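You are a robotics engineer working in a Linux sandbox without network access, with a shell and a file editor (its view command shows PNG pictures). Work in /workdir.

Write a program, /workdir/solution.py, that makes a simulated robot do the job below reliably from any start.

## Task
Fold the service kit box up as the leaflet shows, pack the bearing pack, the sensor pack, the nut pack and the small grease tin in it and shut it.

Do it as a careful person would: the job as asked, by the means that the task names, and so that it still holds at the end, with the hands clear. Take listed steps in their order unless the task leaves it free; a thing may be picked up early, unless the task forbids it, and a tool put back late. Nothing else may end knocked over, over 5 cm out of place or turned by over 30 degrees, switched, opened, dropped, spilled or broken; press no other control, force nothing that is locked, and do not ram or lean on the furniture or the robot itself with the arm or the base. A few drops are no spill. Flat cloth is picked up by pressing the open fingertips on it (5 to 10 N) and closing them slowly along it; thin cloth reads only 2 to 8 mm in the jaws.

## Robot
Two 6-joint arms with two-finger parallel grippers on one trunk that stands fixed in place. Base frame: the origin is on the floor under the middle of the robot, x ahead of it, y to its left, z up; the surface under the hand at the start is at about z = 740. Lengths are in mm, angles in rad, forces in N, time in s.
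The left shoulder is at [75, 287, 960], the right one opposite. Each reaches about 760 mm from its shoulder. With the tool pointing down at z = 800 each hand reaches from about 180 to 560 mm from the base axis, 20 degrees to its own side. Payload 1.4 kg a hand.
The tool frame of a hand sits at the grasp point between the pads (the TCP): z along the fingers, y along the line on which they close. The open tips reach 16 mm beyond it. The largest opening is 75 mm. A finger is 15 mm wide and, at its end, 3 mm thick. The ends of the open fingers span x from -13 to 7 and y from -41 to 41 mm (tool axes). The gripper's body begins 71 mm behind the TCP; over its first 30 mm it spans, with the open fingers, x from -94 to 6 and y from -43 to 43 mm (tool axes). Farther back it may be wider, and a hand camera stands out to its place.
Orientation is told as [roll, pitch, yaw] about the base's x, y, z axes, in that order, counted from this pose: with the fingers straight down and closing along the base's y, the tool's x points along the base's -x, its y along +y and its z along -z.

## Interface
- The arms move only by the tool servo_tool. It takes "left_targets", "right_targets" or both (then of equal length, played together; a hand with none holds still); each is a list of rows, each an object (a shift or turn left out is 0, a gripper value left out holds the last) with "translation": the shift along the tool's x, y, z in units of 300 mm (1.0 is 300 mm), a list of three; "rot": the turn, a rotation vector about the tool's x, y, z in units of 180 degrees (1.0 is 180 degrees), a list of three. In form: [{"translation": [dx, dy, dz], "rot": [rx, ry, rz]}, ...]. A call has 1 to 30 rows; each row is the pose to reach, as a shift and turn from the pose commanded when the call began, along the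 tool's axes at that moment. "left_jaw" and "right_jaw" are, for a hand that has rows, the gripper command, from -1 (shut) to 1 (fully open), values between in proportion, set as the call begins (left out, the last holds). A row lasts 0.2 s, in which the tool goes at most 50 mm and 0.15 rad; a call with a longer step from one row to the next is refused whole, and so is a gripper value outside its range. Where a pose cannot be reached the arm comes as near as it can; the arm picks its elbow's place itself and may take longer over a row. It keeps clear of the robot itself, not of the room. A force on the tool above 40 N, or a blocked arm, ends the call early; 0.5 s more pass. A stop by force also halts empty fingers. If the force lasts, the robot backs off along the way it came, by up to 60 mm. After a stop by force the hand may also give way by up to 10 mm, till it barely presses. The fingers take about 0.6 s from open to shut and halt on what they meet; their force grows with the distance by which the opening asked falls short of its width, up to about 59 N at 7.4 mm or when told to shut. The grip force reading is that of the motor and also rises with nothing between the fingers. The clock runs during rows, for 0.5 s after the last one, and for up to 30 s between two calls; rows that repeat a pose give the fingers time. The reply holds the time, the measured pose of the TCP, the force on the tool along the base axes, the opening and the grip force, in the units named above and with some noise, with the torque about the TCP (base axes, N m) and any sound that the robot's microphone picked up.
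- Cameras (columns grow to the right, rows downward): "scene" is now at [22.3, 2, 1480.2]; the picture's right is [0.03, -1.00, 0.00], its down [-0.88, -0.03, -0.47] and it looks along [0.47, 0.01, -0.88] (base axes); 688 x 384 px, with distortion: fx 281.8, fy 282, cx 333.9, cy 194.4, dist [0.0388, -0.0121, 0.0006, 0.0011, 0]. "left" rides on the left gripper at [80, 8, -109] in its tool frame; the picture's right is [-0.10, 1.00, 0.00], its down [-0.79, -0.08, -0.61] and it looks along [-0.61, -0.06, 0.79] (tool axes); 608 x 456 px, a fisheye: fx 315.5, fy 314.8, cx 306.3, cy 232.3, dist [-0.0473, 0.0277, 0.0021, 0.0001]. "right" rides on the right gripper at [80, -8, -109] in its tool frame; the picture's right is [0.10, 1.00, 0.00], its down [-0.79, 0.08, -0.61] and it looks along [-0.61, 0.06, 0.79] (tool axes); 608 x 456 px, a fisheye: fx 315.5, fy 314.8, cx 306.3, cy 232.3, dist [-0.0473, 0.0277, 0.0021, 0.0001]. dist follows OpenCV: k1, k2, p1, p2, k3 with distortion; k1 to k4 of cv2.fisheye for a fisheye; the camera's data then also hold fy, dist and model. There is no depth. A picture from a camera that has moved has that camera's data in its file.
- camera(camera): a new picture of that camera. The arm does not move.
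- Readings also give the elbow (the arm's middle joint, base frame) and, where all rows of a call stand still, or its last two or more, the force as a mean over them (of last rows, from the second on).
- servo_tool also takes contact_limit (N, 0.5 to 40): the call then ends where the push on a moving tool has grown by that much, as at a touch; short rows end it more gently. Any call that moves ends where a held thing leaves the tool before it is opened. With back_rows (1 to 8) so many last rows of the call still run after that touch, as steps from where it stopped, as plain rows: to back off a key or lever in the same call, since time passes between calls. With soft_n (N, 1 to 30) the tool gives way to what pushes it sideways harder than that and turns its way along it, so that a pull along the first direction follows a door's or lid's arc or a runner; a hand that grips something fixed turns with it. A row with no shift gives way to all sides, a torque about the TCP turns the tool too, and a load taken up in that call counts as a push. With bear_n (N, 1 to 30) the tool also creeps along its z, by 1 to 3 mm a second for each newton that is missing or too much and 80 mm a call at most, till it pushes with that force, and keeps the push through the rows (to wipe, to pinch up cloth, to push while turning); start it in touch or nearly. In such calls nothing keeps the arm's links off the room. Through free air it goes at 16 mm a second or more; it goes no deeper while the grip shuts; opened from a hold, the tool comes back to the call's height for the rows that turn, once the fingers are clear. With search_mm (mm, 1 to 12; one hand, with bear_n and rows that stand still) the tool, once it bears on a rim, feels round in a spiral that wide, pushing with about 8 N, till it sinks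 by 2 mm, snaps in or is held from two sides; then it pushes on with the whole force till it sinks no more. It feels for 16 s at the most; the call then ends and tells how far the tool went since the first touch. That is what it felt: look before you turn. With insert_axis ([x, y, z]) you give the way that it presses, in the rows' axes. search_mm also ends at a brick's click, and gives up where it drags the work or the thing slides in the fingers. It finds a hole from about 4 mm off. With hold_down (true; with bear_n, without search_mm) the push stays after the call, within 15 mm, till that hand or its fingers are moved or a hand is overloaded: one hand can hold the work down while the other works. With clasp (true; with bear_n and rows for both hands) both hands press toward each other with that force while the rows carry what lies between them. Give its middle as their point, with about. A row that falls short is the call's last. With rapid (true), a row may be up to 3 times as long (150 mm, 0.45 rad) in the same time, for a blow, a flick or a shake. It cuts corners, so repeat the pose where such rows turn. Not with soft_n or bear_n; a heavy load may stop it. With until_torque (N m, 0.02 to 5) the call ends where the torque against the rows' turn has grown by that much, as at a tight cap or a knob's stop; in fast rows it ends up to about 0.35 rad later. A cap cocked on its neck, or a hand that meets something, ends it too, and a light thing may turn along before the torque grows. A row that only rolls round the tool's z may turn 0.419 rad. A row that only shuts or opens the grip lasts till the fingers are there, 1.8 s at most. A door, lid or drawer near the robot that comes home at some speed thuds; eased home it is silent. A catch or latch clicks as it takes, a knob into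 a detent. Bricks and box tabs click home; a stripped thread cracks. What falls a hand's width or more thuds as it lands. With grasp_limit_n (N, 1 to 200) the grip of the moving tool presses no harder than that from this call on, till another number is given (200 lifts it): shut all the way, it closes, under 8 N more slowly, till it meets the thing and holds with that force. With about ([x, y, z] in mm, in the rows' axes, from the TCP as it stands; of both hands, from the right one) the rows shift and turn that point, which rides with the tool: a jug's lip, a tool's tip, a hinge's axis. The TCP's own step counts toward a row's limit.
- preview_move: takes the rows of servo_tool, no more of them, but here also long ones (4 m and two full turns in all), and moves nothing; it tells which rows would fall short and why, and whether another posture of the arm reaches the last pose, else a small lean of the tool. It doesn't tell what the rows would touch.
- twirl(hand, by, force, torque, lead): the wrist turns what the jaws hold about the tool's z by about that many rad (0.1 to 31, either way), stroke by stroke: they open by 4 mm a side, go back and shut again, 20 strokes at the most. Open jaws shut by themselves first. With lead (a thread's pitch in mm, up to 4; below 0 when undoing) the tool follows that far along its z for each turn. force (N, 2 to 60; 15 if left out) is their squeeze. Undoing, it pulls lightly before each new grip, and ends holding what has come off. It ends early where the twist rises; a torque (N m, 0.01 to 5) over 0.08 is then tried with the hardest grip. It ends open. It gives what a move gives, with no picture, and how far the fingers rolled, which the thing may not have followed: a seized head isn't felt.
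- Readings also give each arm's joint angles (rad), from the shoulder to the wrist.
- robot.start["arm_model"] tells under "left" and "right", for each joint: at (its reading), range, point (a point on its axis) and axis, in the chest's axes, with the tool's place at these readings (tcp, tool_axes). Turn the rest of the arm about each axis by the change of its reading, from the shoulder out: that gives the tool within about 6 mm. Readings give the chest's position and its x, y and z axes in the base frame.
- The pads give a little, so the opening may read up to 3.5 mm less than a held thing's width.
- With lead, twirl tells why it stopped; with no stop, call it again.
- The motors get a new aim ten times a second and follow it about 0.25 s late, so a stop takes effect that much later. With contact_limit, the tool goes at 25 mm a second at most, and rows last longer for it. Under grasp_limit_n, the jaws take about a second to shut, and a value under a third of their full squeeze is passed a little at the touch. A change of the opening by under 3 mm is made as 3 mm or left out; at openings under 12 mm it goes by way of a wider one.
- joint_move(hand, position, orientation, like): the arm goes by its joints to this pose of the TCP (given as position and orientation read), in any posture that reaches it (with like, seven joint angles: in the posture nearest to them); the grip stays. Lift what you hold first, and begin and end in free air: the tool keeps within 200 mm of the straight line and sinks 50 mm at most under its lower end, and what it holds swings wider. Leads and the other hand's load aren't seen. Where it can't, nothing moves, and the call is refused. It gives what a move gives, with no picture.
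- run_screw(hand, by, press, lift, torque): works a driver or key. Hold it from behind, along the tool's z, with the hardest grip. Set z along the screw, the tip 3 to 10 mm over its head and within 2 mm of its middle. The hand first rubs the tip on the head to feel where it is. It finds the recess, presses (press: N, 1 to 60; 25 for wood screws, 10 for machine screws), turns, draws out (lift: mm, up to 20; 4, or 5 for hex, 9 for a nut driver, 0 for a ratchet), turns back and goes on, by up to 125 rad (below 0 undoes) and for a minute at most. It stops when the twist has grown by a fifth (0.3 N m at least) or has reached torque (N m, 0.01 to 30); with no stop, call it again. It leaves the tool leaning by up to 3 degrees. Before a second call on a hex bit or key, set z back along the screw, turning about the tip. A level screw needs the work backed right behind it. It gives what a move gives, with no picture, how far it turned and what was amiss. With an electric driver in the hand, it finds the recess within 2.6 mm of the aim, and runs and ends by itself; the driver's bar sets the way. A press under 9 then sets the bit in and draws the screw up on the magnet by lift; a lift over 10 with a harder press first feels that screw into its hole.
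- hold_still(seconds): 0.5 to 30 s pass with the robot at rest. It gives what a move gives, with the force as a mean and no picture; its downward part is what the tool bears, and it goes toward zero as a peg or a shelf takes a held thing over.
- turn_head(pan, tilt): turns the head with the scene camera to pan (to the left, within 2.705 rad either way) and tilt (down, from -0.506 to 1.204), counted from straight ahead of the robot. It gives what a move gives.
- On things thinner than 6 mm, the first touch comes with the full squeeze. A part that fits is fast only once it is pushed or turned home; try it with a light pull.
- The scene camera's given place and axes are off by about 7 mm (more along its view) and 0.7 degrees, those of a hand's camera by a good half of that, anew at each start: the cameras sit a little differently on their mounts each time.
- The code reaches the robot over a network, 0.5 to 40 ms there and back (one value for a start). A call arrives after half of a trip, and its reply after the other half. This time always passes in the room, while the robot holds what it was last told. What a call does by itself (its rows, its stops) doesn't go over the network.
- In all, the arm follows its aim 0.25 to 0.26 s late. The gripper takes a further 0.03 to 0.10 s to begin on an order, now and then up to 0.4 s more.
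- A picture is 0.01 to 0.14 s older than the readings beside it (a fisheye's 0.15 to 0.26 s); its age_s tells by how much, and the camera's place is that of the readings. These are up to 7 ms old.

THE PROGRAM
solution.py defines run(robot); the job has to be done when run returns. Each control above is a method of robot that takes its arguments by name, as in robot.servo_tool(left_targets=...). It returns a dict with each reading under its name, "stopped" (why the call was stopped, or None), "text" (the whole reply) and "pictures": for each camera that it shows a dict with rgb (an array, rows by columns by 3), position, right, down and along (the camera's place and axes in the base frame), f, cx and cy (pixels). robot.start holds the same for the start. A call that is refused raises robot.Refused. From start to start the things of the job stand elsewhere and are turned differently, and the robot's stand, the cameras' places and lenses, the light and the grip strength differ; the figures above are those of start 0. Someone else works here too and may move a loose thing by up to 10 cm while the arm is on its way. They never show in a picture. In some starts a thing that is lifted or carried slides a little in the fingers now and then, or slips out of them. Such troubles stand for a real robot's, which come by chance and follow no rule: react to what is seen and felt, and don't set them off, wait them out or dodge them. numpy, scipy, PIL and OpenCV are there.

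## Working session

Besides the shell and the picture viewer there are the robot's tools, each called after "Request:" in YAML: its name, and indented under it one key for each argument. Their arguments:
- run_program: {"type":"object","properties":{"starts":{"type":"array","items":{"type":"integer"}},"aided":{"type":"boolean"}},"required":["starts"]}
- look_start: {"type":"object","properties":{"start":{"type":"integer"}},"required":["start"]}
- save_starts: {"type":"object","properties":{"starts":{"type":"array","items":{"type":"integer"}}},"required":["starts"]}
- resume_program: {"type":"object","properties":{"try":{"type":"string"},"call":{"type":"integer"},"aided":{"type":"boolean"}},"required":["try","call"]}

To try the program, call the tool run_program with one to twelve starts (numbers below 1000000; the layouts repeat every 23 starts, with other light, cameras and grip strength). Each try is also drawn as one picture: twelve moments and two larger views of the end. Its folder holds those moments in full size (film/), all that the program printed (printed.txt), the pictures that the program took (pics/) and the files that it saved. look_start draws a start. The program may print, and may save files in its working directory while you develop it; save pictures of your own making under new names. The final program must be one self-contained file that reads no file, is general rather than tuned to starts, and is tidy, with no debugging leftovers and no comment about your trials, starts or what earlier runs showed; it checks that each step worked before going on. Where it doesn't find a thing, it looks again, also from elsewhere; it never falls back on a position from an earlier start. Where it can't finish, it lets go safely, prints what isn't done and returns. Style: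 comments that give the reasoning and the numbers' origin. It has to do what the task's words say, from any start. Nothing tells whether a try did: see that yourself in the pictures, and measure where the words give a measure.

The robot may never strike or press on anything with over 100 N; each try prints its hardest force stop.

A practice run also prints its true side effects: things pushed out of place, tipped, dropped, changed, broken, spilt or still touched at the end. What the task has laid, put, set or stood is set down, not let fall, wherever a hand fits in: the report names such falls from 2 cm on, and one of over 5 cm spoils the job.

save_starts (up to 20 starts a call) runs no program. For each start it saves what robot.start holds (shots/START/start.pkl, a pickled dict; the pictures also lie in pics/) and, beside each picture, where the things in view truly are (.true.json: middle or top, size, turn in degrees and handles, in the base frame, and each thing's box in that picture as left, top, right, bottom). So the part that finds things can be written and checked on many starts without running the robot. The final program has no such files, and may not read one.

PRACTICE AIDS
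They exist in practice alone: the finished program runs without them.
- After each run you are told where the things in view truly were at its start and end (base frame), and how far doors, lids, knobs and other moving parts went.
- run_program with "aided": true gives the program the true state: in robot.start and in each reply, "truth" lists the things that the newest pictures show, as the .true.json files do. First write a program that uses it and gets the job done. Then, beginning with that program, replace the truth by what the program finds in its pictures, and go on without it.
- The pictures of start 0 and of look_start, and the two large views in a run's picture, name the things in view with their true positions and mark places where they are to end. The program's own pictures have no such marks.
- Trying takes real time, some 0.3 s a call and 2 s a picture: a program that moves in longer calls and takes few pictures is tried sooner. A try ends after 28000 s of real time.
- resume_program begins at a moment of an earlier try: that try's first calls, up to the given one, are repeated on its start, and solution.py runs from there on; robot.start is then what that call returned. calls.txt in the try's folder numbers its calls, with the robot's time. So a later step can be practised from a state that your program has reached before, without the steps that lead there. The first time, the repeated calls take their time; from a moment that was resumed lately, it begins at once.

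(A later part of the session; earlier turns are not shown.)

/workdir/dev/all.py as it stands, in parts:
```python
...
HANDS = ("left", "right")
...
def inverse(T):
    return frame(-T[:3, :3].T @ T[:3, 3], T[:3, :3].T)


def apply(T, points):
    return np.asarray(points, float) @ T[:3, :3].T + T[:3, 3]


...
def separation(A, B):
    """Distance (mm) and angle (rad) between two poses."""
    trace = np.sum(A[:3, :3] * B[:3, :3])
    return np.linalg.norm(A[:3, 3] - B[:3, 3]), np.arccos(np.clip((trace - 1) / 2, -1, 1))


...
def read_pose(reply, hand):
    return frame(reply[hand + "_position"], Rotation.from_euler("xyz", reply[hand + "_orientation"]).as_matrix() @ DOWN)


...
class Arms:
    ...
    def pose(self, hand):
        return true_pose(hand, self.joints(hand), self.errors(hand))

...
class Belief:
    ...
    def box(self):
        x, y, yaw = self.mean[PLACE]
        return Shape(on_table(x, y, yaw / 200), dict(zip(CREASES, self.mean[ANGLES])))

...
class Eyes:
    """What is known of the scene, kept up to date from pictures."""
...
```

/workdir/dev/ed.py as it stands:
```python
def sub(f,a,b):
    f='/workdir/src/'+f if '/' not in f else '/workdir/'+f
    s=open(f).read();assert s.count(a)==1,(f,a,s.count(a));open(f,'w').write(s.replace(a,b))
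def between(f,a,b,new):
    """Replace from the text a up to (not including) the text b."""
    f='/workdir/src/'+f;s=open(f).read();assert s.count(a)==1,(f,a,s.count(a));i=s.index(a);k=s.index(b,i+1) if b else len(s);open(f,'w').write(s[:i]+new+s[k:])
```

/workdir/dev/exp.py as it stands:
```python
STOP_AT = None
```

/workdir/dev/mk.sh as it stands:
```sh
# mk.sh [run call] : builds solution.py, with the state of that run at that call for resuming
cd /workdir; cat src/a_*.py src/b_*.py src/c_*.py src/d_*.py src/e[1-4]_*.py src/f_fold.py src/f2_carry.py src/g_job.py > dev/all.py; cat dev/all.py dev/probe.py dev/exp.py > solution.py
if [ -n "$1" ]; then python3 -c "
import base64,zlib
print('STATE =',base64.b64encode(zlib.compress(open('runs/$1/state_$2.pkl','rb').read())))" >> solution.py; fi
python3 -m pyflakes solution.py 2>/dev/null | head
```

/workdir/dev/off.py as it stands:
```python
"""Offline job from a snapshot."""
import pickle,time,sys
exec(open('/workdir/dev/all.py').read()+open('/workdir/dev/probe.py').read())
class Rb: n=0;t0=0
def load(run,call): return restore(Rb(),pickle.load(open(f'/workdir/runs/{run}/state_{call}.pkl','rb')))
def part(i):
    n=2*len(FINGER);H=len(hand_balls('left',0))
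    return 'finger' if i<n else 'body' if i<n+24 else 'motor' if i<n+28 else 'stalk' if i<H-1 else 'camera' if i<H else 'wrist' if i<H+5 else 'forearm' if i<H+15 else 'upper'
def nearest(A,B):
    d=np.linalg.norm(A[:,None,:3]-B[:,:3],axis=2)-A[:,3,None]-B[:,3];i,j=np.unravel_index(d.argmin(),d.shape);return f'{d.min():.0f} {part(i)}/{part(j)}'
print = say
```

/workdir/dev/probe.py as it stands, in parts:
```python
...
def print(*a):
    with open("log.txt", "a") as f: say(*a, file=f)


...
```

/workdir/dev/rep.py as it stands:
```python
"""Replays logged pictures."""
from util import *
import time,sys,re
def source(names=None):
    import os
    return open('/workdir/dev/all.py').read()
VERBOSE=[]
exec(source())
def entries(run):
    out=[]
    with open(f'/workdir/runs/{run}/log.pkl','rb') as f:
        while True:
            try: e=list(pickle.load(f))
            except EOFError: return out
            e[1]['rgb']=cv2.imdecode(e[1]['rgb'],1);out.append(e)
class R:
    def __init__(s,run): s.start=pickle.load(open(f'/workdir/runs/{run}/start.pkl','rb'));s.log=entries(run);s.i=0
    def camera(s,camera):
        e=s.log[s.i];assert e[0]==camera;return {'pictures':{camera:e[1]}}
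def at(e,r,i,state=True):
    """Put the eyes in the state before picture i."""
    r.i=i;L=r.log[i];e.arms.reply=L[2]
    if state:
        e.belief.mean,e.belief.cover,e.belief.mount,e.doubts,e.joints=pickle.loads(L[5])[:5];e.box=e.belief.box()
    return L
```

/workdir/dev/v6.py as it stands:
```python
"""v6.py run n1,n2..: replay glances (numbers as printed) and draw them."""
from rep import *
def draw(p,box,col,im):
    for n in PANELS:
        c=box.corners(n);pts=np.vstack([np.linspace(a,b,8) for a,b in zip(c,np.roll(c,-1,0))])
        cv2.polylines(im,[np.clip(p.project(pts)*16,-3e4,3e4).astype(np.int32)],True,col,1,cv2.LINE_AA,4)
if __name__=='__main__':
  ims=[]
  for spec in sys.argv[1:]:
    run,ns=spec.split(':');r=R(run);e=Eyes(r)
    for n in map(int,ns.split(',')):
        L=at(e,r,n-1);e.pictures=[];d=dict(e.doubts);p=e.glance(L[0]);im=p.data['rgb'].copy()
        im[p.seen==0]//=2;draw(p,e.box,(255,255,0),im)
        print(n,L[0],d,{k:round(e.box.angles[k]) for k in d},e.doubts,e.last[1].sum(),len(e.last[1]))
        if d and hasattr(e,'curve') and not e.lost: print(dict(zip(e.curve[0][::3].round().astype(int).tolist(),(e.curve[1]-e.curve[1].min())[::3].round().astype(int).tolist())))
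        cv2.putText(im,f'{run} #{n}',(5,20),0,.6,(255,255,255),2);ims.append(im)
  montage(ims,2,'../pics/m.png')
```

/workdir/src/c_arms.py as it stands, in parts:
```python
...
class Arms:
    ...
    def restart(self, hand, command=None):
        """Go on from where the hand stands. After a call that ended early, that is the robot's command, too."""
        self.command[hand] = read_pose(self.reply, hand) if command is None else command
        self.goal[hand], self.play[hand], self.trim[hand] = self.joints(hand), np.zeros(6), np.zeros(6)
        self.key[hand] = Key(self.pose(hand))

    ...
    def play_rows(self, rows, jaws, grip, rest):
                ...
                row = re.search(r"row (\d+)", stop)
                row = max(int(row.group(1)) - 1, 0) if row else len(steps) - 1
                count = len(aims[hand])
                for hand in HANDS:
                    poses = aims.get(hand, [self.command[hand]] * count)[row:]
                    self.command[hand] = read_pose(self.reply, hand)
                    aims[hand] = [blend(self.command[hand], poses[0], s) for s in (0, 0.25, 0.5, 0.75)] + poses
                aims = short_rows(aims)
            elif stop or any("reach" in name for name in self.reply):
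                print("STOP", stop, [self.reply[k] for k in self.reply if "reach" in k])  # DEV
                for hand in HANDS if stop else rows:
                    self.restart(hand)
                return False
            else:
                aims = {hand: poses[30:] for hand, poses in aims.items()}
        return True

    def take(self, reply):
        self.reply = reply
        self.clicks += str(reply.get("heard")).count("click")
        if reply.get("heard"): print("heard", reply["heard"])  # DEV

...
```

```bash
cd /workdir/dev; sh mk.sh; cd /workdir/dev; export OMP_NUM_THREADS=1; python3 v6.py 120_start131:14,22,23,27 | cut -c1-200; grep -n "^class Sweep" -A62 ../src/f_fold.py | cut -d- -f2-; grep -n "^def push_plan" -B22 -A16 ../src/f_fold.py | cut -d- -f2-; grep -n "def approach" -A22 ../src/d_space.py | cut -d- -f2-
```

```text
14 left {} {} {} 70 70
22 right {} {} {} 130 135
23 left {} {} {} 16 18
27 left {} {} {'side+': (np.float64(32.98292008656641), 15), 'front ear+': (np.float64(0.36611380604646776), 15), 'back ear+': (np.float64(0.10777616751124454), 15)} 38 38
197:class Sweep(Work):
    """Push a panel whose edge is off the table so far past its place that it stays there when it springs back."""
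    TOPS = {"side": 150, "front": 90, "wing": 155}

    def __init__(self, name, places=()):
        super().__init__(name, places)
        # Held beyond the floor, the box would fold at the crease opposite the wall.
        kind = name.rstrip("+-")
        self.top, self.spots = self.TOPS[kind], {"side": HOLDING_SPOTS, "front": FLOOR_SPOTS, "wing": LID_SPOTS}[kind]

    def options(self, eyes, box):
        outward = box.crease(self.name)[:3, 0]
        return [(cost + extra + max(-flank_slope(R, outward), 0), (along, R))
                for extra, along in edge_spots(self.name) for cost, R in leanings(np.eye(4), -outward, 15)]

    def plan(self, box, along, R):
        steps = push_plan(box, self.name, self.top, along, R)
        steps[-1].hold = 10
        # The way back ends where the panel no longer follows.
        steps += [Step(step.key.pushing((0, 0, 0)), 0, step.box, step.touching) for step in steps[-2:2:-1]
                  if step.box.angles[self.name] > SET * self.top - 15]
        return steps + [drawn_out(steps[-1], 55)]

    def outcome(self, box):
        if self.name == "front":
            return {"front": (42, 15), "inner": (30, 15)}
        # The hand that holds the lid down reaches over the back ears, and may have brushed them.
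        ears = {ear: (box.angles[ear], 12) for ear in ("back ear+", "back ear-") if self.spots is LID_SPOTS}
        return {self.name: (SET * self.top, 25), **ears}


class Hoist(Work):
    """An inner wall that is bent far would only fold on under a push: fingers hold it by its faces and lead the front wall up."""
    spots = FLOOR_SPOTS

    def options(self, eyes, box):
        return [((115 - top + abs(lean)) / 3 + abs(along) / 10, (top, along, sign, lean))
                for top in (115, 100) for along in (0, -40, 40) for sign in (1, -1) for lean in (0, -15, 15, -30, 30)]

    def plan(self, box, top, along, sign, lean):
        start = box.angles["front"]

        def step(angle, opening, pull=0, **manner):
            shape = box.but({"front": angle, "inner": min(box.angles["inner"], top - angle - box.angles["top"])})
            key = key_at(shape.crease("inner", along, shape.angles["inner"]), (24, 0, 0), across(0, sign, lean))
            return Step(key.pushing(pull * shape.crease("top")[:3, 2]), opening, shape, ["inner"], speed=25, **manner)

        steps = [step(start, 30, exact=True), step(start, 3, grip=45)] + [step(angle, 3, 3, grip=45) for angle in stages(start, 90, 15)[1:]]
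        steps[-1].exact, steps[-1].hold = True, 10
        steps += [step(SET * 90, 3, grip=45), step(SET * 90, 30)]
        return [drawn_out(steps[0], 50)] + steps + [drawn_out(steps[-1], 50)]

    def outcome(self, box):
        return {"front": (42, 15), "inner": (40, 15)}


class Twist(Work):
    """Fingers that reach down along an ear's upright crease, hold the ear by its faces and turn it in."""

    def options(self, eyes, box):
        return [(abs(lean) / 2 + 2 * (150 - top) + i, (top, sign, lean, upright))
                for sign in (1, -1) for lean in (0, -12, 12, -24, 24) for top in (150, 142, 134) for i, upright in enumerate((89, 80))]

    face = np.clip((rise - steep) / 30, 0, 1)
    radius = span - face * np.clip(0.3 * span, 17, 45)
    tip = C[:3, 3] + radius * out + (1 - face) * overlap * R[:, 2]
    # A fingertip that drags on the table would wedge: it keeps 7 mm above it, if the edge is high enough.
    tip[2] = max(tip[2], TABLE + np.clip(C[2, 3] + edge[2] - TABLE - 9, 3.5, 7))
    if finger:
        # Open fingers lean only so far that the rear one keeps off the table as well.
        most = np.arcsin(np.clip((tip[2] - TABLE - 7) / abs(2 * finger), 0, 1))
        R = C[:3, :3] @ ry(min(most - np.arcsin(abs(R[2, 1])), 0)) @ C[:3, :3].T @ R
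    key = against(key_at(np.eye(4), tip, R, (0, finger, TIP)), level if rise < 90 else normal, box, family, 2 * abs(finger))
    # Friction lifts the edge only while the fingers also push toward the crease.
    slant = np.clip(rise + flank_slope(R, level) + 15, 28, 90)
    lift = TORQUE * np.ptp(extent(name, 0)) / ((radius + span) / 2)          # the fingers slide inward only half as far as they are led
    # Panels with a second crease would buckle there under the full push.
    inward = {"front": 3, "back": 1.5}.get(name, 6)
    force = -effort * lift * normal - (1 - face) * max(lift * cos(slant) / sin(slant), inward * cos(rise)) * out
    # Once the panel lags by some 6 degrees, the next steps' force would only jam the fingers on its edge, or make them
    # slide down its face and lose their leverage.
    return Step(key.pushing(force), 2 * abs(finger), box, with_children(name) + ["table"], speed=25 if span < 120 else 45,
                steer=(-normal, face * out) if effort else None, slack=span * sin(6))


97:def push_plan(box, name, top, along, R, finger=0.0):
    start = box.angles[name]
    steps = [push(box.but({name: angle}), name, along, R, float(angle > start), finger) for angle in stages(start, top, 10 if name.startswith("wing") else 15)]
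    beside = Step(steps[0].key.shifted(17 * box.crease(name)[:3, 0]), steps[0].opening, box, ["table"], exact=True)
    touch = Step(steps[0].key.pushing((0, 0, 0)), steps[0].opening, box, steps[0].touching, speed=25)
    return [drawn_out(beside, 50), beside, touch] + steps


class Work:
    """An operation on the box.

    Its options are pairs of a cost and the arguments of one way to plan it. `places` are where the box may be
    put for it, the best first: y and yaw (degrees) at which the arms' reach and joint limits allow it.
    """
    spots = HOLDING_SPOTS
    locked, seated, gain = False, False, 0          # what no picture shows: a work sets them when it has heard or felt it

152:    def approach(self, hand, plan, arguments):
        """Go to where a plan begins and look: gives its steps for the box as the hand's own camera sees it."""
        before = self.eyes.box
        first = plan(before, *arguments)[0]
        self.travel(hand, first.key.pose, first.opening)
        self.confirm(hand, before.base)
        if max(abs(before.angles[name] - self.eyes.box.angles[name]) for name in CREASES) > 15:
            raise Trouble("the box is not folded as it was")
        steps = plan(self.eyes.box, *arguments)
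        steps[0].exact = True
        return steps

    def finds_box(self, hand, base):
        """Look with a hand's camera; True if the box is still about there."""
        self.eyes.glance(hand)
        if self.eyes.lost:
            # Seen from close by, one panel that is off its angle can spoil the whole fit.
            self.eyes.glance("scene")
        shift, angle = separation(base, self.eyes.box.base)
        return not self.eyes.lost and shift < 15 and angle < 0.1

    def confirm(self, hand, base):
        if not self.finds_box(hand, base):
```

View /workdir/pics/m.png

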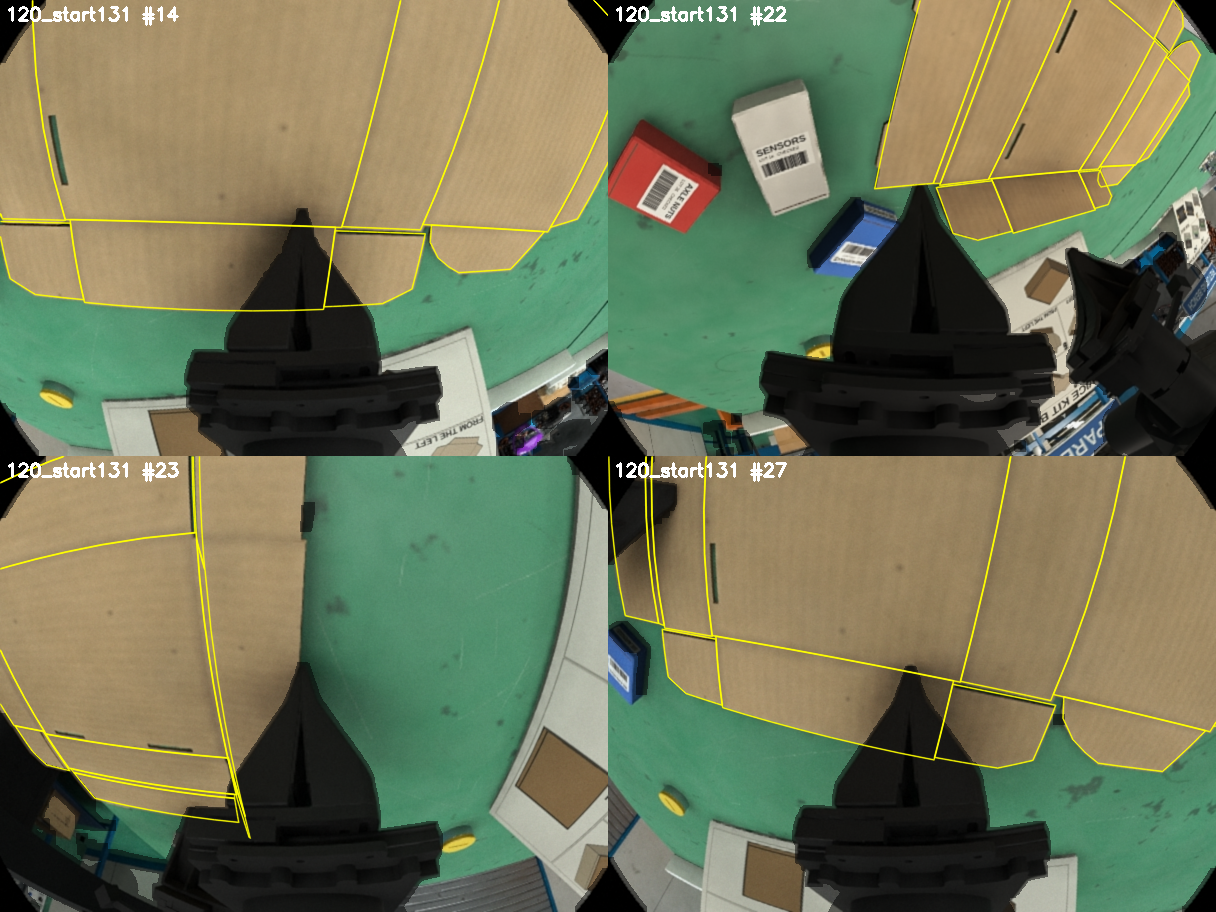

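```bash
cd /workdir/dev; ls ../runs/120_start131/film; cat > _t6.py <<'EOF'
from rep import *
np.set_printoptions(precision=1,suppress=True,linewidth=200)
r=R('120_start131');e=Eyes(r)
for n in range(13,30):
    L=at(e,r,n-1);B=inverse(e.box.base);T=L[3]
    print(n,L[0][0],round(L[2]['time_s']),[(round(T[k]['now']),k in L[4]) for k in ('side+','front ear+','back ear+')],*[f"{h[0]} {apply(B@e.arms.pose(h),(0,0,16))} z{(B@e.arms.pose(h))[:3,2]} x{(B@e.arms.pose(h))[:3,0]} F{np.array(L[2][h+'_contact_force'])}" for h in HANDS])
EOF
python3 _t6.py; sed -n 128,142p ../runs/120_start131/calls.txt | tr '\n' ' '
```

```text
00_0s.png
01_46s.png
02_137s.png
03_211s.png
04_332s.png
05_513s.png
06_790s.png
07_957s.png
08_1131s.png
09_1252s.png
10_1711s.png
11_1907s.png
13 r 121 [(20, True), (0, True), (0, False)] l [-171.5  240.2  198.9] z[-0.2 -0.1 -1. ] x[-0.7 -0.7  0.2] F[-1.4 -1.3 -1. ] r [ -10.3 -190.9   59.2] z[ 0.1  0.5 -0.9] x[-0.5 -0.7 -0.5] F[-0.8  0.  -0.2]
14 l 134 [(20, True), (0, True), (0, True)] l [87.1 49.7  1.9] z[-0.   0.2 -1. ] x[-1.  -0.3 -0. ] F[-3.5  7.5  9.8] r [  -2.5 -160.6    1.3] z[ 0.1  0.5 -0.9] x[-0.5 -0.7 -0.5] F[ 1.1  1.7 17.1]
15 r 140 [(19, True), (0, True), (0, True)] l [94.9  2.8 22.7] z[ 0.  0. -1.] x[-1.  -0.3 -0. ] F[ 0.2 -0.9 -0.8] r [ -10.8 -195.7   73.6] z[ 0.1  0.5 -0.9] x[-0.5 -0.7 -0.5] F[-0.3  0.6 -0.6]
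16 l 140 [(19, True), (0, True), (0, True)] l [93.1  3.2 22.6] z[ 0.  0. -1.] x[-1.  -0.3 -0. ] F[ 0.2 -0.9 -0.8] r [ -12.4 -195.5   73.6] z[ 0.1  0.5 -0.9] x[-0.5 -0.7 -0.5] F[-0.3  0.6 -0.6]
17 s 140 [(19, True), (0, True), (0, True)] l [93.1  3.2 22.6] z[ 0.  0. -1.] x[-1.  -0.3 -0. ] F[ 0.2 -0.9 -0.8] r [ -12.4 -195.5   73.6] z[ 0.1  0.5 -0.9] x[-0.5 -0.7 -0.5] F[-0.3  0.6 -0.6]
18 r 153 [(19, True), (0, True), (0, True)] l [93.9  2.9 22.6] z[ 0.  0. -1.] x[-1.  -0.3 -0. ] F[-0.4  0.1 -1. ] r [  42.  -189.1   59.7] z[ 0.1  0.5 -0.9] x[-1.  -0.1 -0.2] F[-0.2  0.6  0. ]
19 l 166 [(16, True), (0, True), (0, True)] l [88.3  9.4  4.2] z[-0.1 -0.2 -1. ] x[-0.3  0.9 -0.2] F[-2.7 -1.5 15.9] r [  46.2 -162.6   -1.6] z[ 0.1  0.5 -0.9] x[-1.  -0.1 -0.2] F[ 1.2  1.7 16.6]
20 r 226 [(68, True), (0, True), (-1, True)] l [116.   11.6  79.5] z[ 0.2 -0.2 -1. ] x[-0.2  1.  -0.2] F[-0.4 -1.   0.2] r [  38.1 -199.    72.5] z[ 0.1  0.5 -0.9] x[-1.  -0.1 -0.2] F[0.6 1.1 0.4]
21 l 226 [(68, True), (0, True), (-1, True)] l [131.9   7.8  79.6] z[ 0.2 -0.2 -1. ] x[-0.1  1.  -0.2] F[-0.4 -1.   0.2] r [  37.1 -195.8   72.3] z[ 0.2  0.5 -0.9] x[-1.  -0.1 -0.2] F[0.6 1.1 0.4]
22 r 234 [(68, True), (0, True), (-1, True)] l [131.7   9.5  78.7] z[ 0.2 -0.2 -1. ] x[-0.1  1.  -0.2] F[ 0.3  0.7 -0.5] r [  37.5 -189.    59.2] z[ 0.2  0.5 -0.9] x[-1.  -0.  -0.2] F[0.  0.1 0.3]
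23 l 245 [(10, True), (0, True), (-1, True)] l [142.4   7.2  13.2] z[-0. -0. -1.] x[-0.1  1.  -0. ] F[3.7 0.1 1.1] r [  47.  -161.8    0.2] z[ 0.2  0.5 -0.9] x[-1.  -0.  -0.2] F[ 0.8 -1.1 19.5]
24 r 285 [(33, True), (0, True), (-1, True)] l [112.9   2.6  83. ] z[-0.  0. -1.] x[-0.2  1.   0. ] F[ 0.3 -1.1 -1.1] r [  34.  -195.8   72.5] z[ 0.2  0.5 -0.9] x[-1.  -0.1 -0.2] F[ 0.3 -1.   0.2]
25 l 285 [(33, True), (0, True), (-1, True)] l [112.9   3.2  83. ] z[-0.  0. -1.] x[-0.2  1.   0. ] F[ 0.3 -1.1 -1.1] r [  32.7 -194.6   72.4] z[ 0.2  0.5 -0.9] x[-1.  -0.  -0.2] F[ 0.3 -1.   0.2]
26 r 301 [(33, True), (0, True), (-1, False)] l [-136.7  258.   201.1] z[-0.2 -0.  -1. ] x[-0.8 -0.6  0.2] F[ 1.2  0.4 -0.2] r [ -12.5 -131.1   60.1] z[ 0.2  0.5 -0.9] x[-1.  -0.  -0.2] F[-0.1 -0.4  0.1]
27 l 313 [(0, True), (0, True), (0, True)] l [92.4 50.3  5.2] z[-0.1 -0.1 -1. ] x[-1.  -0.2  0.1] F[-4.6  6.9 12.5] r [  -5.5 -106.7   -1.5] z[ 0.2  0.4 -0.9] x[-1.  -0.  -0.2] F[ 1.2  1.6 17.4]
28 r 368 [(81, True), (-1, True), (-1, True)] l [119.1  13.2  79.6] z[ 0.2 -0.2 -1. ] x[-1.  -0.2 -0.1] F[-0.3  0.1  0.1] r [ -14.2 -140.4   73. ] z[ 0.2  0.5 -0.9] x[-1.  -0.  -0.2] F[ 0.8  1.1 -0.9]
29 l 368 [(81, True), (-1, True), (-1, True)] l [116.4  15.7  79.5] z[ 0.2 -0.2 -1. ] x[-1.  -0.2 -0.1] F[-0.3  0.1  0.1] r [ -15.9 -138.9   73.1] z[ 0.2  0.5 -0.9] x[-1.  -0.  -0.2] F[ 0.8  1.1 -0.9]
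128 234.2 s servo_tool 129 234.2 s camera 130 235.2 s servo_tool 131 236.2 s servo_tool 132 237.1 s servo_tool 133 239.8 s servo_tool 134 242.0 s servo_tool 135 244.6 s servo_tool 136 244.6 s camera 137 245.6 s servo_tool 138 246.8 s servo_tool 139 247.7 s servo_tool 140 248.6 s servo_tool 141 250.4 s servo_tool 142 251.3 s servo_tool 
```

```bash
cd /workdir; sed -n 1,12p src/c_arms.py; sed -n 41,71p src/c_arms.py; grep -n "def travel" -A40 src/d_space.py | cut -d- -f2-; grep -h "STOP  \[" runs/1[012]*/log.txt | cut -c1-230; grep -l "STOP  \[" runs/1[012]*/log.txt
```

```text
# ---------------------------------------------------------------- moving the arms
# The joints are springs with friction. To exert a force, the aim is set off by the joints' give under it,
# and to get where it is told, each joint is aimed beyond its goal by the play that friction leaves.

STIFFNESS = np.array([80, 80, 80, 10, 10, 10.0])               # N m / rad, from lag against force readings
PLAY = np.array([0.004, 0.009, 0.008, 0.006, 0.004, 0.006])     # rad, from lag in free air
AIM_LOW, AIM_HIGH = Q_LOW - (0, 0, 0.1, 0, 0, 0) + 0.005, Q_HIGH - 0.005
ROW_TIME = 0.2


class Arms:
    def __init__(self, robot, errors):
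        self.robot, self.errors, self.reply = robot, errors, robot.start
        self.carrying, self.clicks = False, 0
        self.command, self.goal, self.play, self.trim, self.key = {}, {}, {}, {}, {}
        self.jaw = {hand: self.opening(hand) for hand in HANDS}
        for hand in HANDS:
            self.restart(hand)

    def restart(self, hand, command=None):
        """Go on from where the hand stands. After a call that ended early, that is the robot's command, too."""
        self.command[hand] = read_pose(self.reply, hand) if command is None else command
        self.goal[hand], self.play[hand], self.trim[hand] = self.joints(hand), np.zeros(6), np.zeros(6)
        self.key[hand] = Key(self.pose(hand))

    def joints(self, hand):
        return solve(hand, read_pose(self.reply, hand))[0]

    def pose(self, hand):
        return true_pose(hand, self.joints(hand), self.errors(hand))

    def opening(self, hand):
        return self.reply[hand + "_opening"]

    def joints_for(self, hand, pose):
        return motor_angles(hand, pose, self.errors(hand))

    def aim(self, hand):
        """The key that the hand was last led to, by what is now known of the arm's errors."""
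        return Key(true_pose(hand, self.goal[hand], self.errors(hand)), self.key[hand].force, self.key[hand].point)

141:    def travel(self, hand, pose, opening):
        """Take a hand through free air to a pose."""
        for _ in range(3):
            goal, room = self.arms.joints_for(hand, pose)
            if room < 0:
                raise Trouble(f"a pose is out of the {hand} arm's reach")
            path = self.route(hand, goal, max(opening, self.arms.opening(hand)))
            if self.arms.move_joints(hand, path, {hand: opening} if opening != self.arms.jaw[hand] else None):
                return
        raise Trouble(f"the {hand} arm is stopped on its way")

    def approach(self, hand, plan, arguments):
        """Go to where a plan begins and look: gives its steps for the box as the hand's own camera sees it."""
        before = self.eyes.box
        first = plan(before, *arguments)[0]
        self.travel(hand, first.key.pose, first.opening)
        self.confirm(hand, before.base)
        if max(abs(before.angles[name] - self.eyes.box.angles[name]) for name in CREASES) > 15:
            raise Trouble("the box is not folded as it was")
        steps = plan(self.eyes.box, *arguments)
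        steps[0].exact = True
        return steps

    def finds_box(self, hand, base):
        """Look with a hand's camera; True if the box is still about there."""
        self.eyes.glance(hand)
        if self.eyes.lost:
            # Seen from close by, one panel that is off its angle can spoil the whole fit.
            self.eyes.glance("scene")
        shift, angle = separation(base, self.eyes.box.base)
        return not self.eyes.lost and shift < 15 and angle < 0.1

    def confirm(self, hand, base):
        if not self.finds_box(hand, base):
            raise Trouble("the box is not where it was")

    def withdraw(self, hand, way=55):
        """Stop pressing, let go, and draw the fingers out along their length, or else upward."""
        key = self.arms.aim(hand).pushing((0, 0, 0))
        holds = self.arms.jaw[hand] < self.arms.opening(hand) - 1.5
        self.arms.move(jaws={hand: min(self.arms.opening(hand) + 16, 75)} if holds else None, rest=4 if holds else 0, **{hand: key})
STOP  ['row 1 (row 1: the arm would meet the other arm; short by 9.0 mm and 0.0 rad)']
STOP  ["row 3 (row 3: the arm would meet the robot's body; short by 7.0 mm and 0.017 rad)"]
STOP  ["row 10 (row 10: the arm would meet the robot's body; short by 4.0 mm and 0.017 rad)"]
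STOP  ['row 7 (row 7: joint 4 at its end (1 is at the shoulder); short by 3.0 mm and 0.0 rad)']
STOP  ["row 14 (row 14: the arm would meet the robot's body; short by 24.0 mm and 0.035 rad)"]
STOP  ["row 1 (row 1: the arm would meet the robot's body; short by 10.0 mm and 0.07 rad)"]
STOP  ["row 1 (row 1: the arm would meet the robot's body; short by 11.0 mm and 0.07 rad)"]
STOP  ["row 3 (row 3: the arm would meet the robot's body; short by 7.0 mm and 0.017 rad)"]
STOP  ["row 10 (row 10: the arm would meet the robot's body; short by 12.0 mm and 0.052 rad)"]
STOP  ["row 1 (row 1: the arm can't take that pose from this posture; short by 0.0 mm and 0.052 rad)"]
STOP  ["row 3 (row 3: the arm would meet the robot's body; short by 5.0 mm and 0.017 rad)"]
STOP  ["row 11 (row 11: the arm would meet the robot's body; short by 22.0 mm and 0.087 rad)"]
runs/100_start55/log.txt
runs/103_start62/log.txt
runs/103_start63/log.txt
runs/108_start77/log.txt
runs/114_start108/log.txt
runs/117_start113/log.txt
runs/120_start131/log.txt
```

```bash
cd /workdir; grep -n "def read_pose" -A5 src/*.py | cut -c1-200; cat > solution.py <<'EOF'
import numpy as np
def run(robot):
    def show(tag, r):
        print(tag, round(r["time_s"],1), r["left_position"], r["left_orientation"], r["left_contact_force"], r["stopped"], {k: r[k] for k in r if "reach" in k}, [l[:230] for l in r["text"].split("\n") if "reach" in l or "command" in l])
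        return r
    def go(tag, *rows):
        # tool x = base -x, tool z = base -z
        return show(tag, robot.servo_tool(left_targets=[{"translation": [-x / 300, y / 300, -z / 300]} for x, y, z in rows]))
    go("0", (0, 0, 0), (0, 0, 0))
    go("out", *[(45 * i, 0, 0) for i in range(1, 11)], (450, 0, 0))
    go("zero", (0, 0, 0), (0, 0, 0))
    go("back200", *[(-40 * i, 0, 0) for i in range(1, 6)], (-200, 0, 0))
    go("mid", *[(40 * i, 0, 0) for i in (1, 2, 3, 4, 5, 6, 7, 6, 5, 4, 3, 2, 1, 0, 0)])
    go("zero", (0, 0, 0), (0, 0, 0))
    r = go("in", *[(-40 * i, 10 * i, -10 * i) for i in range(1, 15)])
    r = go("zero", (0, 0, 0), (0, 0, 0))
    try:
        show("joint", robot.joint_move(hand="left", position=list(r["left_position"]), orientation=list(r["left_orientation"]), like=list(r["left_joint angles"])))
    except robot.Refused as x:
        print("refused", x)
    r = go("fwd100", *[(25 * i, 0, 0) for i in range(1, 5)], (100, 0, 0))
    show("joint", robot.joint_move(hand="left", position=list(r["left_position"]), orientation=list(r["left_orientation"]), like=list(r["left_joint angles"])))
    go("zero", (0, 0, 0), (0, 0, 0))
    raise RuntimeError("probe only")
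EOF
```

```text
src/a_geom.py:235:def read_pose(reply, hand):
src/a_geom.py-236-    return frame(reply[hand + "_position"], Rotation.from_euler("xyz", reply[hand + "_orientation"]).as_matrix() @ DOWN)
src/a_geom.py-237-
src/a_geom.py-238-
src/a_geom.py-239-# ---------------------------------------------------------------- the arms' bulk, as balls (x, y, z, radius)
src/a_geom.py-240-
```

Request:
run_program:
  starts: [0]
  aided: true

```text
start 0: the program crashed; ended at 14 s after 12 calls; force stops 0; side effects: none; picture: runs/125_start0/film.png
truly, at the start (base frame, mm): service kit box middle [415.0, 151.0, 741.0], turned 14.0 degrees; bearing pack middle [307.0, -151.0, 749.0], turned -67.0 degrees; service kit box inside top [415.0, 153.0, 743.0], turned 14.0 degrees; sensor pack middle [399.0, -339.0, 749.0], turned 152.0 degrees; nut pack middle [581.0, -71.0, 749.0], turned 156.0 degrees; small grease tin middle [476.0, -195.0, 749.0], turned 170.0 degrees; service kit box left side middle [302.0, 122.0, 741.0], turned to 0.0 degrees (shut 90.0, open 0.0); service kit box left front ear middle [328.0, 22.0, 741.0], turned to -0.0 degrees (shut 90.0, open 0.0); service kit box left back ear middle [277.0, 220.0, 741.0], turned to 0.0 degrees (shut 90.0, open 0.0); service kit box front wall middle [441.0, 52.0, 741.0], turned to -0.0 degrees (shut 90.0, open 0.0); service kit box wall top middle [448.0, 24.0, 741.0], turned to -0.0 degrees (shut 90.0, open 0.0); service kit box inner wall middle [455.0, -4.0, 741.0], turned to -0.0 degrees (shut 90.0, open 0.0); service kit box back wall middle [390.0, 250.0, 741.0], turned to -0.0 degrees (shut 90.0, open 0.0); service kit box left lid wing middle [262.0, 320.0, 741.0], turned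 to 0.0 degrees (shut 90.0, open 0.0); service kit box lid middle [366.0, 344.0, 741.0], turned to 0.0 degrees (shut 90.0, open 0.0); service kit box right side middle [529.0, 180.0, 741.0], turned to 0.0 degrees (shut 90.0, open 0.0)
truly, at the end (base frame, mm): service kit box middle [415.0, 151.0, 741.0], turned 14.0 degrees; bearing pack middle [307.0, -151.0, 749.0], turned -67.0 degrees; service kit box inside top [415.0, 153.0, 743.0], turned 14.0 degrees; sensor pack middle [399.0, -339.0, 749.0], turned 152.0 degrees; nut pack middle [581.0, -71.0, 749.0], turned 156.0 degrees; small grease tin middle [476.0, -195.0, 749.0], turned 170.0 degrees; service kit box left back ear middle [277.0, 220.0, 741.0], turned to 0.0 degrees (shut 90.0, open 0.0); service kit box left side middle [302.0, 122.0, 741.0], turned to 0.0 degrees (shut 90.0, open 0.0); service kit box left lid wing middle [262.0, 320.0, 741.0], turned to 0.0 degrees (shut 90.0, open 0.0); service kit box left front ear middle [328.0, 22.0, 741.0], turned to -0.0 degrees (shut 90.0, open 0.0); service kit box back wall middle [390.0, 250.0, 741.0], turned to -0.0 degrees (shut 90.0, open 0.0); service kit box inner wall middle [455.0, -4.0, 741.0], turned to -0.0 degrees (shut 90.0, open 0.0); service kit box lid middle [366.0, 344.0, 741.0], turned to 0.0 degrees (shut 90.0, open 0.0); service kit box wall top middle [448.0, 24.0, 741.0], turned to -0.0 degrees (shut 90.0, open 0.0); service kit box front wall middle [441.0, 52.0, 741.0], turned to -0.0 degrees (shut 90.0, open 0.0); service kit box lid flap middle [343.0, 433.0, 741.0], turned to 0.0 degrees (shut 90.0, open 0.0)
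truly, parts that move: service kit box left side turns from 90 (shut) to 0 (open) degrees: 0 at the start, 0 to 0 on the way, 0 at the end; service kit box left front ear turns from 90 (shut) to 0 (open) degrees: -0 at the start, -0 to -0 on the way, -0 at the end; service kit box left back ear turns from 90 (shut) to 0 (open) degrees: 0 at the start, 0 to 0 on the way, 0 at the end; service kit box front wall turns from 90 (shut) to 0 (open) degrees: -0 at the start, -0 to -0 on the way, -0 at the end; service kit box wall top turns from 90 (shut) to 0 (open) degrees: -0 at the start, -0 to -0 on the way, -0 at the end; service kit box inner wall turns from 90 (shut) to 0 (open) degrees: -0 at the start, -0 to -0 on the way, -0 at the end; service kit box back wall turns from 90 (shut) to 0 (open) degrees: -0 at the start, -0 to -0 on the way, -0 at the end; service kit box left lid wing turns from 90 (shut) to 0 (open) degrees: 0 at the start, 0 to 0 on the way, 0 at the end
0 0.9 [257.4, 86.0, 993.8] [-0.007, 0.007, -0.005] [1.0, -0.9, -0.1] None {} []
out 2.1 [366.2, 85.3, 992.9] [-0.007, 0.002, -0.003] [-2.8, 1.7, -1.3] None {'left hand out of reach, approached as far as the arm can': 'row 3 (row 3: joint 4 at its end (1 is at the shoulder); short by 23.0 mm and 0.0 rad)'} ['left hand out of reach, approached as far as the arm can: row 3 (row 3: joint 4 at its end (1 is at the shoulder); short by 23.0 mm and 0.0 rad)']
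zero 3.0 [366.4, 85.1, 993.0] [-0.008, 0.0, -0.003] [-1.0, 0.1, -1.7] None {} []
back200 4.8 [171.2, 84.4, 994.7] [-0.013, 0.005, -0.005] [1.1, -0.7, 0.3] None {} []
mid 6.5 [371.5, 87.7, 992.1] [-0.009, 0.0, -0.002] [-1.0, 0.9, -1.1] None {'left hand out of reach, approached as far as the arm can': 'row 6 (row 6: joint 4 at its end (1 is at the shoulder); short by 37.0 mm and 0.0 rad)'} ['left hand out of reach, approached as far as the arm can: row 6 (row 6: joint 4 at its end (1 is at the shoulder); short by 37.0 mm and 0.0 rad)']
zero 7.4 [371.6, 87.7, 992.1] [-0.009, 0.0, -0.002] [-2.3, 1.3, -0.5] None {} []
in 9.6 [64.0, 165.6, 913.0] [-0.023, 0.0, -0.009] [0.3, -2.3, 1.0] None {'left hand out of reach, approached as far as the arm can': "row 8 (row 8: the arm would meet the robot's body; short by 10.0 mm and 0.0 rad)"} ["left hand out of reach, approached as far as the arm can: row 8 (row 8: the arm would meet the robot's body; short by 10.0 mm and 0.0 rad)"]
zero 10.5 [63.4, 166.3, 913.5] [-0.023, 0.002, -0.01] [0.0, -0.3, 0.4] None {} []
joint 11.2 [63.2, 166.1, 913.5] [-0.023, 0.004, -0.011] [0.3, -1.3, -0.2] None {} []
fwd100 12.8 [159.2, 166.6, 911.5] [-0.016, 0.002, -0.009] [0.1, -0.2, -0.3] None {} []
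joint 13.5 [159.1, 166.6, 911.4] [-0.016, 0.002, -0.01] [0.1, 0.3, -0.1] None {} []
zero 14.5 [159.1, 166.6, 911.4] [-0.016, 0.002, -0.01] [-0.7, 0.4, 0.6] None {} []
Traceback (most recent call last):
  File "solution.py", line 24, in run
    raise RuntimeError("probe only")
RuntimeError: probe only
```

```bash
cd /workdir/dev; cat > _e.py <<'EOF'
from ed import *
sub('c_arms.py','''            elif stop or any("reach" in name for name in self.reply):
                print("STOP", stop, [self.reply[k] for k in self.reply if "reach" in k])  # DEV
                for hand in HANDS if stop else rows:
                    self.restart(hand)
                return False
''','''            elif stop:
                print("STOP", stop)  # DEV
                for hand in HANDS:
                    self.restart(hand)
                return False
            elif short:
                print("STOP", short)  # DEV
                for hand, poses in aims.items():
                    self.pin(hand, poses[row_in(short, len(steps))])
                return False
''')
sub('c_arms.py','''                row = re.search(r"row (\\d+)", stop)
                row = max(int(row.group(1)) - 1, 0) if row else len(steps) - 1
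                count = len(aims[hand])
''','''                row, count = row_in(stop, len(steps)), len(aims[hand])
''')
sub('c_arms.py','''class Arms:
''','''def row_in(text, count):
    """The index of the row that a reply names, or else of the last of so many."""
    row = re.search(r"row (\\d+)", text)
    return np.clip(int(row.group(1)) if row else count, 1, count) - 1


class Arms:
''')
sub('c_arms.py','''After a call that ended early, that is''','''After a call that was stopped, that is''')
sub('c_arms.py','''    def joints(self, hand):
''','''    def pin(self, hand, aim):
        """A row that falls short leaves the robot's command at an unknown pose near its aim: set it to where the hand stands."""
        position, orientation, like = (self.reply[f"{hand}_{name}"] for name in ("position", "orientation", "joint angles"))
        pose = read_pose(self.reply, hand)
        try:
            self.take(self.robot.joint_move(hand=hand, position=position, orientation=orientation, like=like))
        except self.robot.Refused:
            pose = aim
        self.restart(hand, None if self.reply["stopped"] else pose)

    def joints(self, hand):
''')
EOF
python3 _e.py; grep -n 'stop = ' -B3 -A3 ../src/c_arms.py; cat > _t7.py <<'EOF'
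from off import *
import glob,re
for d in sorted(glob.glob('/workdir/runs/'+sys.argv[1]+'_*')):
    out=[];m=np.zeros(2)
    for f in sorted(glob.glob(d+'/state_*.pkl'),key=lambda f:int(re.findall(r'state_(\d+)',f)[0])):
        a=pickle.load(open(f,'rb'))['arms']
        for h in HANDS:
            s=separation(a[0][h],read_pose(a[-1],h));m=np.maximum(m,s)
            if s[0]>20 or s[1]>0.07: out.append(f"{re.findall(r'state_(.*).pkl',f)[0]}{h[0]}:{s[0]:.0f}/{s[1]:.2f}")
    if out: print(d[14:],len(out),out[:6])
EOF
python3 _t7.py '1[012][0247]'
```

```text
162-                raise Trouble(f"a move was refused: {refusal}") from None
163-            for hand, poses in aims.items():
164-                self.command[hand] = poses[:30][-1]
165:            extras, stop = {}, self.reply["stopped"] or ""
166-            if "left the tool" in stop and not self.carrying:
167-                # Card slides in the fingers by design. The stop has let both arms go slack: take up their forces and go on.
168-                row, count = row_in(stop, len(steps)), len(aims[hand])
114_start108 3 ['72l:53/0.23', '110l:94/0.24', '131l:66/0.23']
117_start118 1 ['759l:20/0.04']
120_start131 6 ['51l:56/0.23', '70l:106/0.24', '127l:102/0.24', '163l:97/0.24', '214l:100/0.24', '236l:66/0.24']
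```

```bash
cd /workdir/dev; cat > _e.py <<'EOF'
from ed import *
sub('c_arms.py','''            extras, stop = {}, self.reply["stopped"] or ""
''','''            extras, stop = {}, self.reply["stopped"] or ""
            short = " ".join(str(text) for name, text in self.reply.items() if "reach" in name)
''')
EOF
python3 _e.py; echo 'STOP_AT = "twist|top"' > exp.py; sh mk.sh 120_start131 36
```

```text
(no output)
```

Request:
resume_program:
  try: "120_start131"
  call: 36
  aided: true

```text
start 131: the program ran to its end; ended at 267 s after 94 calls; force stops 0; side effects: none; picture: runs/126_start131/film.png
truly, at the start (base frame, mm): service kit box middle [425.0, 211.0, 741.0], turned -14.0 degrees; bearing pack middle [505.0, -7.0, 749.0], turned -131.0 degrees; service kit box inside top [426.0, 213.0, 743.0], turned -14.0 degrees; sensor pack middle [410.0, -41.0, 749.0], turned 94.0 degrees; nut pack middle [402.0, -110.0, 749.0], turned -57.0 degrees; small grease tin middle [707.0, -70.0, 749.0], turned 0.0 degrees; service kit box left side middle [311.0, 239.0, 741.0], turned to -0.0 degrees (shut 90.0, open 0.0); service kit box left front ear middle [287.0, 139.0, 741.0], turned to -0.0 degrees (shut 90.0, open 0.0); service kit box front wall middle [401.0, 112.0, 741.0], turned to -0.0 degrees (shut 90.0, open 0.0); service kit box wall top middle [395.0, 84.0, 741.0], turned to -0.0 degrees (shut 90.0, open 0.0); service kit box inner wall middle [388.0, 56.0, 741.0], turned to -0.0 degrees (shut 90.0, open 0.0); service kit box left back ear middle [335.0, 337.0, 741.0], turned to 0.0 degrees (shut 90.0, open 0.0); service kit box back wall middle [449.0, 311.0, 741.0], turned to -0.0 degrees (shut 90.0, open 0.0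); service kit box right side middle [539.0, 184.0, 741.0], turned to 0.0 degrees (shut 90.0, open 0.0); service kit box right front ear middle [515.0, 84.0, 741.0], turned to -0.0 degrees (shut 90.0, open 0.0); service kit box right back ear middle [563.0, 283.0, 741.0], turned to 0.0 degrees (shut 90.0, open 0.0)
truly, at the end (base frame, mm): service kit box middle [428.0, 211.0, 742.0], turned -13.0 degrees; bearing pack middle [505.0, -7.0, 749.0], turned -131.0 degrees; service kit box inside top [428.0, 212.0, 743.0], turned -13.0 degrees; sensor pack middle [410.0, -41.0, 749.0], turned 94.0 degrees; nut pack middle [402.0, -110.0, 749.0], turned -57.0 degrees; small grease tin middle [707.0, -70.0, 749.0], turned 0.0 degrees; service kit box right side middle [520.0, 189.0, 767.0], turned to 82.3 degrees (shut 90.0, open 0.0); service kit box inner wall middle [391.0, 55.0, 742.0], turned to 0.0 degrees (shut 90.0, open 0.0); service kit box wall top middle [398.0, 83.0, 742.0], turned to -0.0 degrees (shut 90.0, open 0.0); service kit box right front ear middle [497.0, 89.0, 767.0], turned to -0.8 degrees (shut 90.0, open 0.0); service kit box right back ear middle [544.0, 288.0, 767.0], turned to -0.7 degrees (shut 90.0, open 0.0); service kit box front wall middle [404.0, 111.0, 742.0], turned to -0.0 degrees (shut 90.0, open 0.0); service kit box left front ear middle [308.0, 134.0, 767.0], turned to -11.9 degrees (shut 90.0, open 0.0); service kit box back wall middle [451.0, 310.0, 742.0], turned to 0.0 degrees (shut 90.0, open 0.0); service kit box left side middle [337.0, 232.0, 767.0], turned to 86.6 degrees (shut 90.0, open 0.0); service kit box right lid wing middle [578.0, 383.0, 742.0], turned to 0.0 degrees (shut 90.0, open 0.0)
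truly, parts that move: service kit box left side turns from 90 (shut) to 0 (open) degrees: -0 at the start, -0 to 146 on the way, 86.6 at the end; service kit box left front ear turns from 90 (shut) to 0 (open) degrees: -0 at the start, -27.1 to -0 on the way, -11.9 at the end; service kit box front wall turns from 90 (shut) to 0 (open) degrees: -0 at the start, -0 to -0 on the way, -0 at the end; service kit box wall top turns from 90 (shut) to 0 (open) degrees: -0 at the start, -0 to -0 on the way, -0 at the end; service kit box inner wall turns from 90 (shut) to 0 (open) degrees: -0 at the start, -0 to -0 on the way, 0 at the end; service kit box left back ear turns from 90 (shut) to 0 (open) degrees: 0 at the start, -27.1 to 0 on the way, -11.9 at the end; service kit box back wall turns from 90 (shut) to 0 (open) degrees: -0 at the start, -0 to -0 on the way, 0 at the end; service kit box right side turns from 90 (shut) to 0 (open) degrees: 0 at the start, 0 to 138.9 on the way, 82.3 at the end
FAILED Defeat('stop here') 
end call 130 266s real 204s cpu 33s
```

```bash
cd /workdir; cut -c1-170 runs/126_start131/log.txt; grep -c joint_move runs/126_start131/calls.txt; grep -n "^def self_clearance" -B3 -A22 src/a_geom.py | cut -d- -f2-
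```

```text
-- advance call 36 78s real 0s box [417.8 207.8 346.6]
== pinch of the side-: left 12 [47, -1, 0, 33] None call 36
excess 3
held 120s call 51 s-=37 | l [-87.4 -46.3   0. ] want [-86.5 -46.8   1.5] F [-1.  -0.  21.7] w 47.5 9.0
  #2 l 124s 28/28 d[-1.2 -0.6  0.5] e[-9 -2 -0] s-=17?(17)
  #3 s 124s 65/65 e[-8 -3 -0] s-=18(17)
-- advance call 56 124s real 51s box [419.6 208.5 346.9]
== sweep of the side-: left 29 [-47, [0.1, -0.2, -1.0]] (50, -35) call 56
  #7 r 204s 120/124 d[-2.1  0.8 -0.2] e[-6 -3 -0] s-=85?(87) fe-=0(-12) be-=0(-12)
  #8 l 204s 78/78 d[ 2.  -1.   0.2] e[-7 -2 -0] s-=82(87) fe-=0(-12) be-=0(-12)
-- advance call 95 204s real 137s box [421.3 208.7 346.7]
== sweep of the side+: left 12 [0, [0.3, 0.0, -1.0]] (0, -158) call 95
  #12 r 266s 100/111 d[-1.7  1.4  0.2] e[-5 -4 -1] s+=80?(82)
  #13 l 266s 82/86 d[ 1.7 -1.1 -0.1] e[-6 -3 -1] s+=83(82)
0
```

```bash
cd /workdir; cat > dev/exp.py <<'EOF'
STOP_AT = "twist|top"
_take = Arms.take; FAKED = []
def take(self, reply):
    if reply["left_contact_force"][2] > 18 and not FAKED or (len(FAKED) == 1 and reply["right_contact_force"][2] > 12 and np.linalg.norm(reply["left_contact_force"]) > 5):
        FAKED.append(1); reply = dict(reply); reply["left hand out of reach"] = "row 2 (fake)"
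    if FAKED and FAKED[-1] < 4:
        FAKED[-1] += 1; print("take", self.robot.n, reply["time_s"], reply["left_position"], reply["left_contact_force"], reply["right_position"], reply["right_contact_force"], reply["stopped"])
    _take(self, reply)
Arms.take = take
EOF
sh dev/mk.sh 120_start131 36; grep -n "def self_clearance" -B3 -A22 src/*.py | cut -d- -f3-
```

```text
    return Step(step.key.shifted(-way * step.key.pose[:3, 2]), step.opening, box or step.box)


src/d_space.py:32:def self_clearance(balls, other):
    """The gap beyond what the robot itself insists on: 30 mm to its trunk, 22 between the hands, 62 between the links."""
    least = trunk_gap(balls) - 30
    if other is None:
        return least
    return min(least, ball_gap(*(b + (b > 30) * (0, 0, 0, 20) for b in (balls, other))) - 22)


class Space:
    def __init__(self, arms, eyes):
        self.arms, self.eyes = arms, eyes
        self.grip = dict.fromkeys(HANDS, 200)
        self.chance = np.random.default_rng(0)

    def body(self, hand):
        return arm_balls(hand, self.arms.goal[hand], self.arms.opening(hand))

    def clearance(self, hand, q, pose, opening, box, touching=(), other=None):
        """The least gap between an arm and all else, beyond the margin that each thing needs."""
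        balls = arm_balls(hand, q, opening)
        least = self_clearance(balls, other)
        tool = hand_balls(hand, opening)
        balls[:len(tool)] = place_balls(pose, tool)
```

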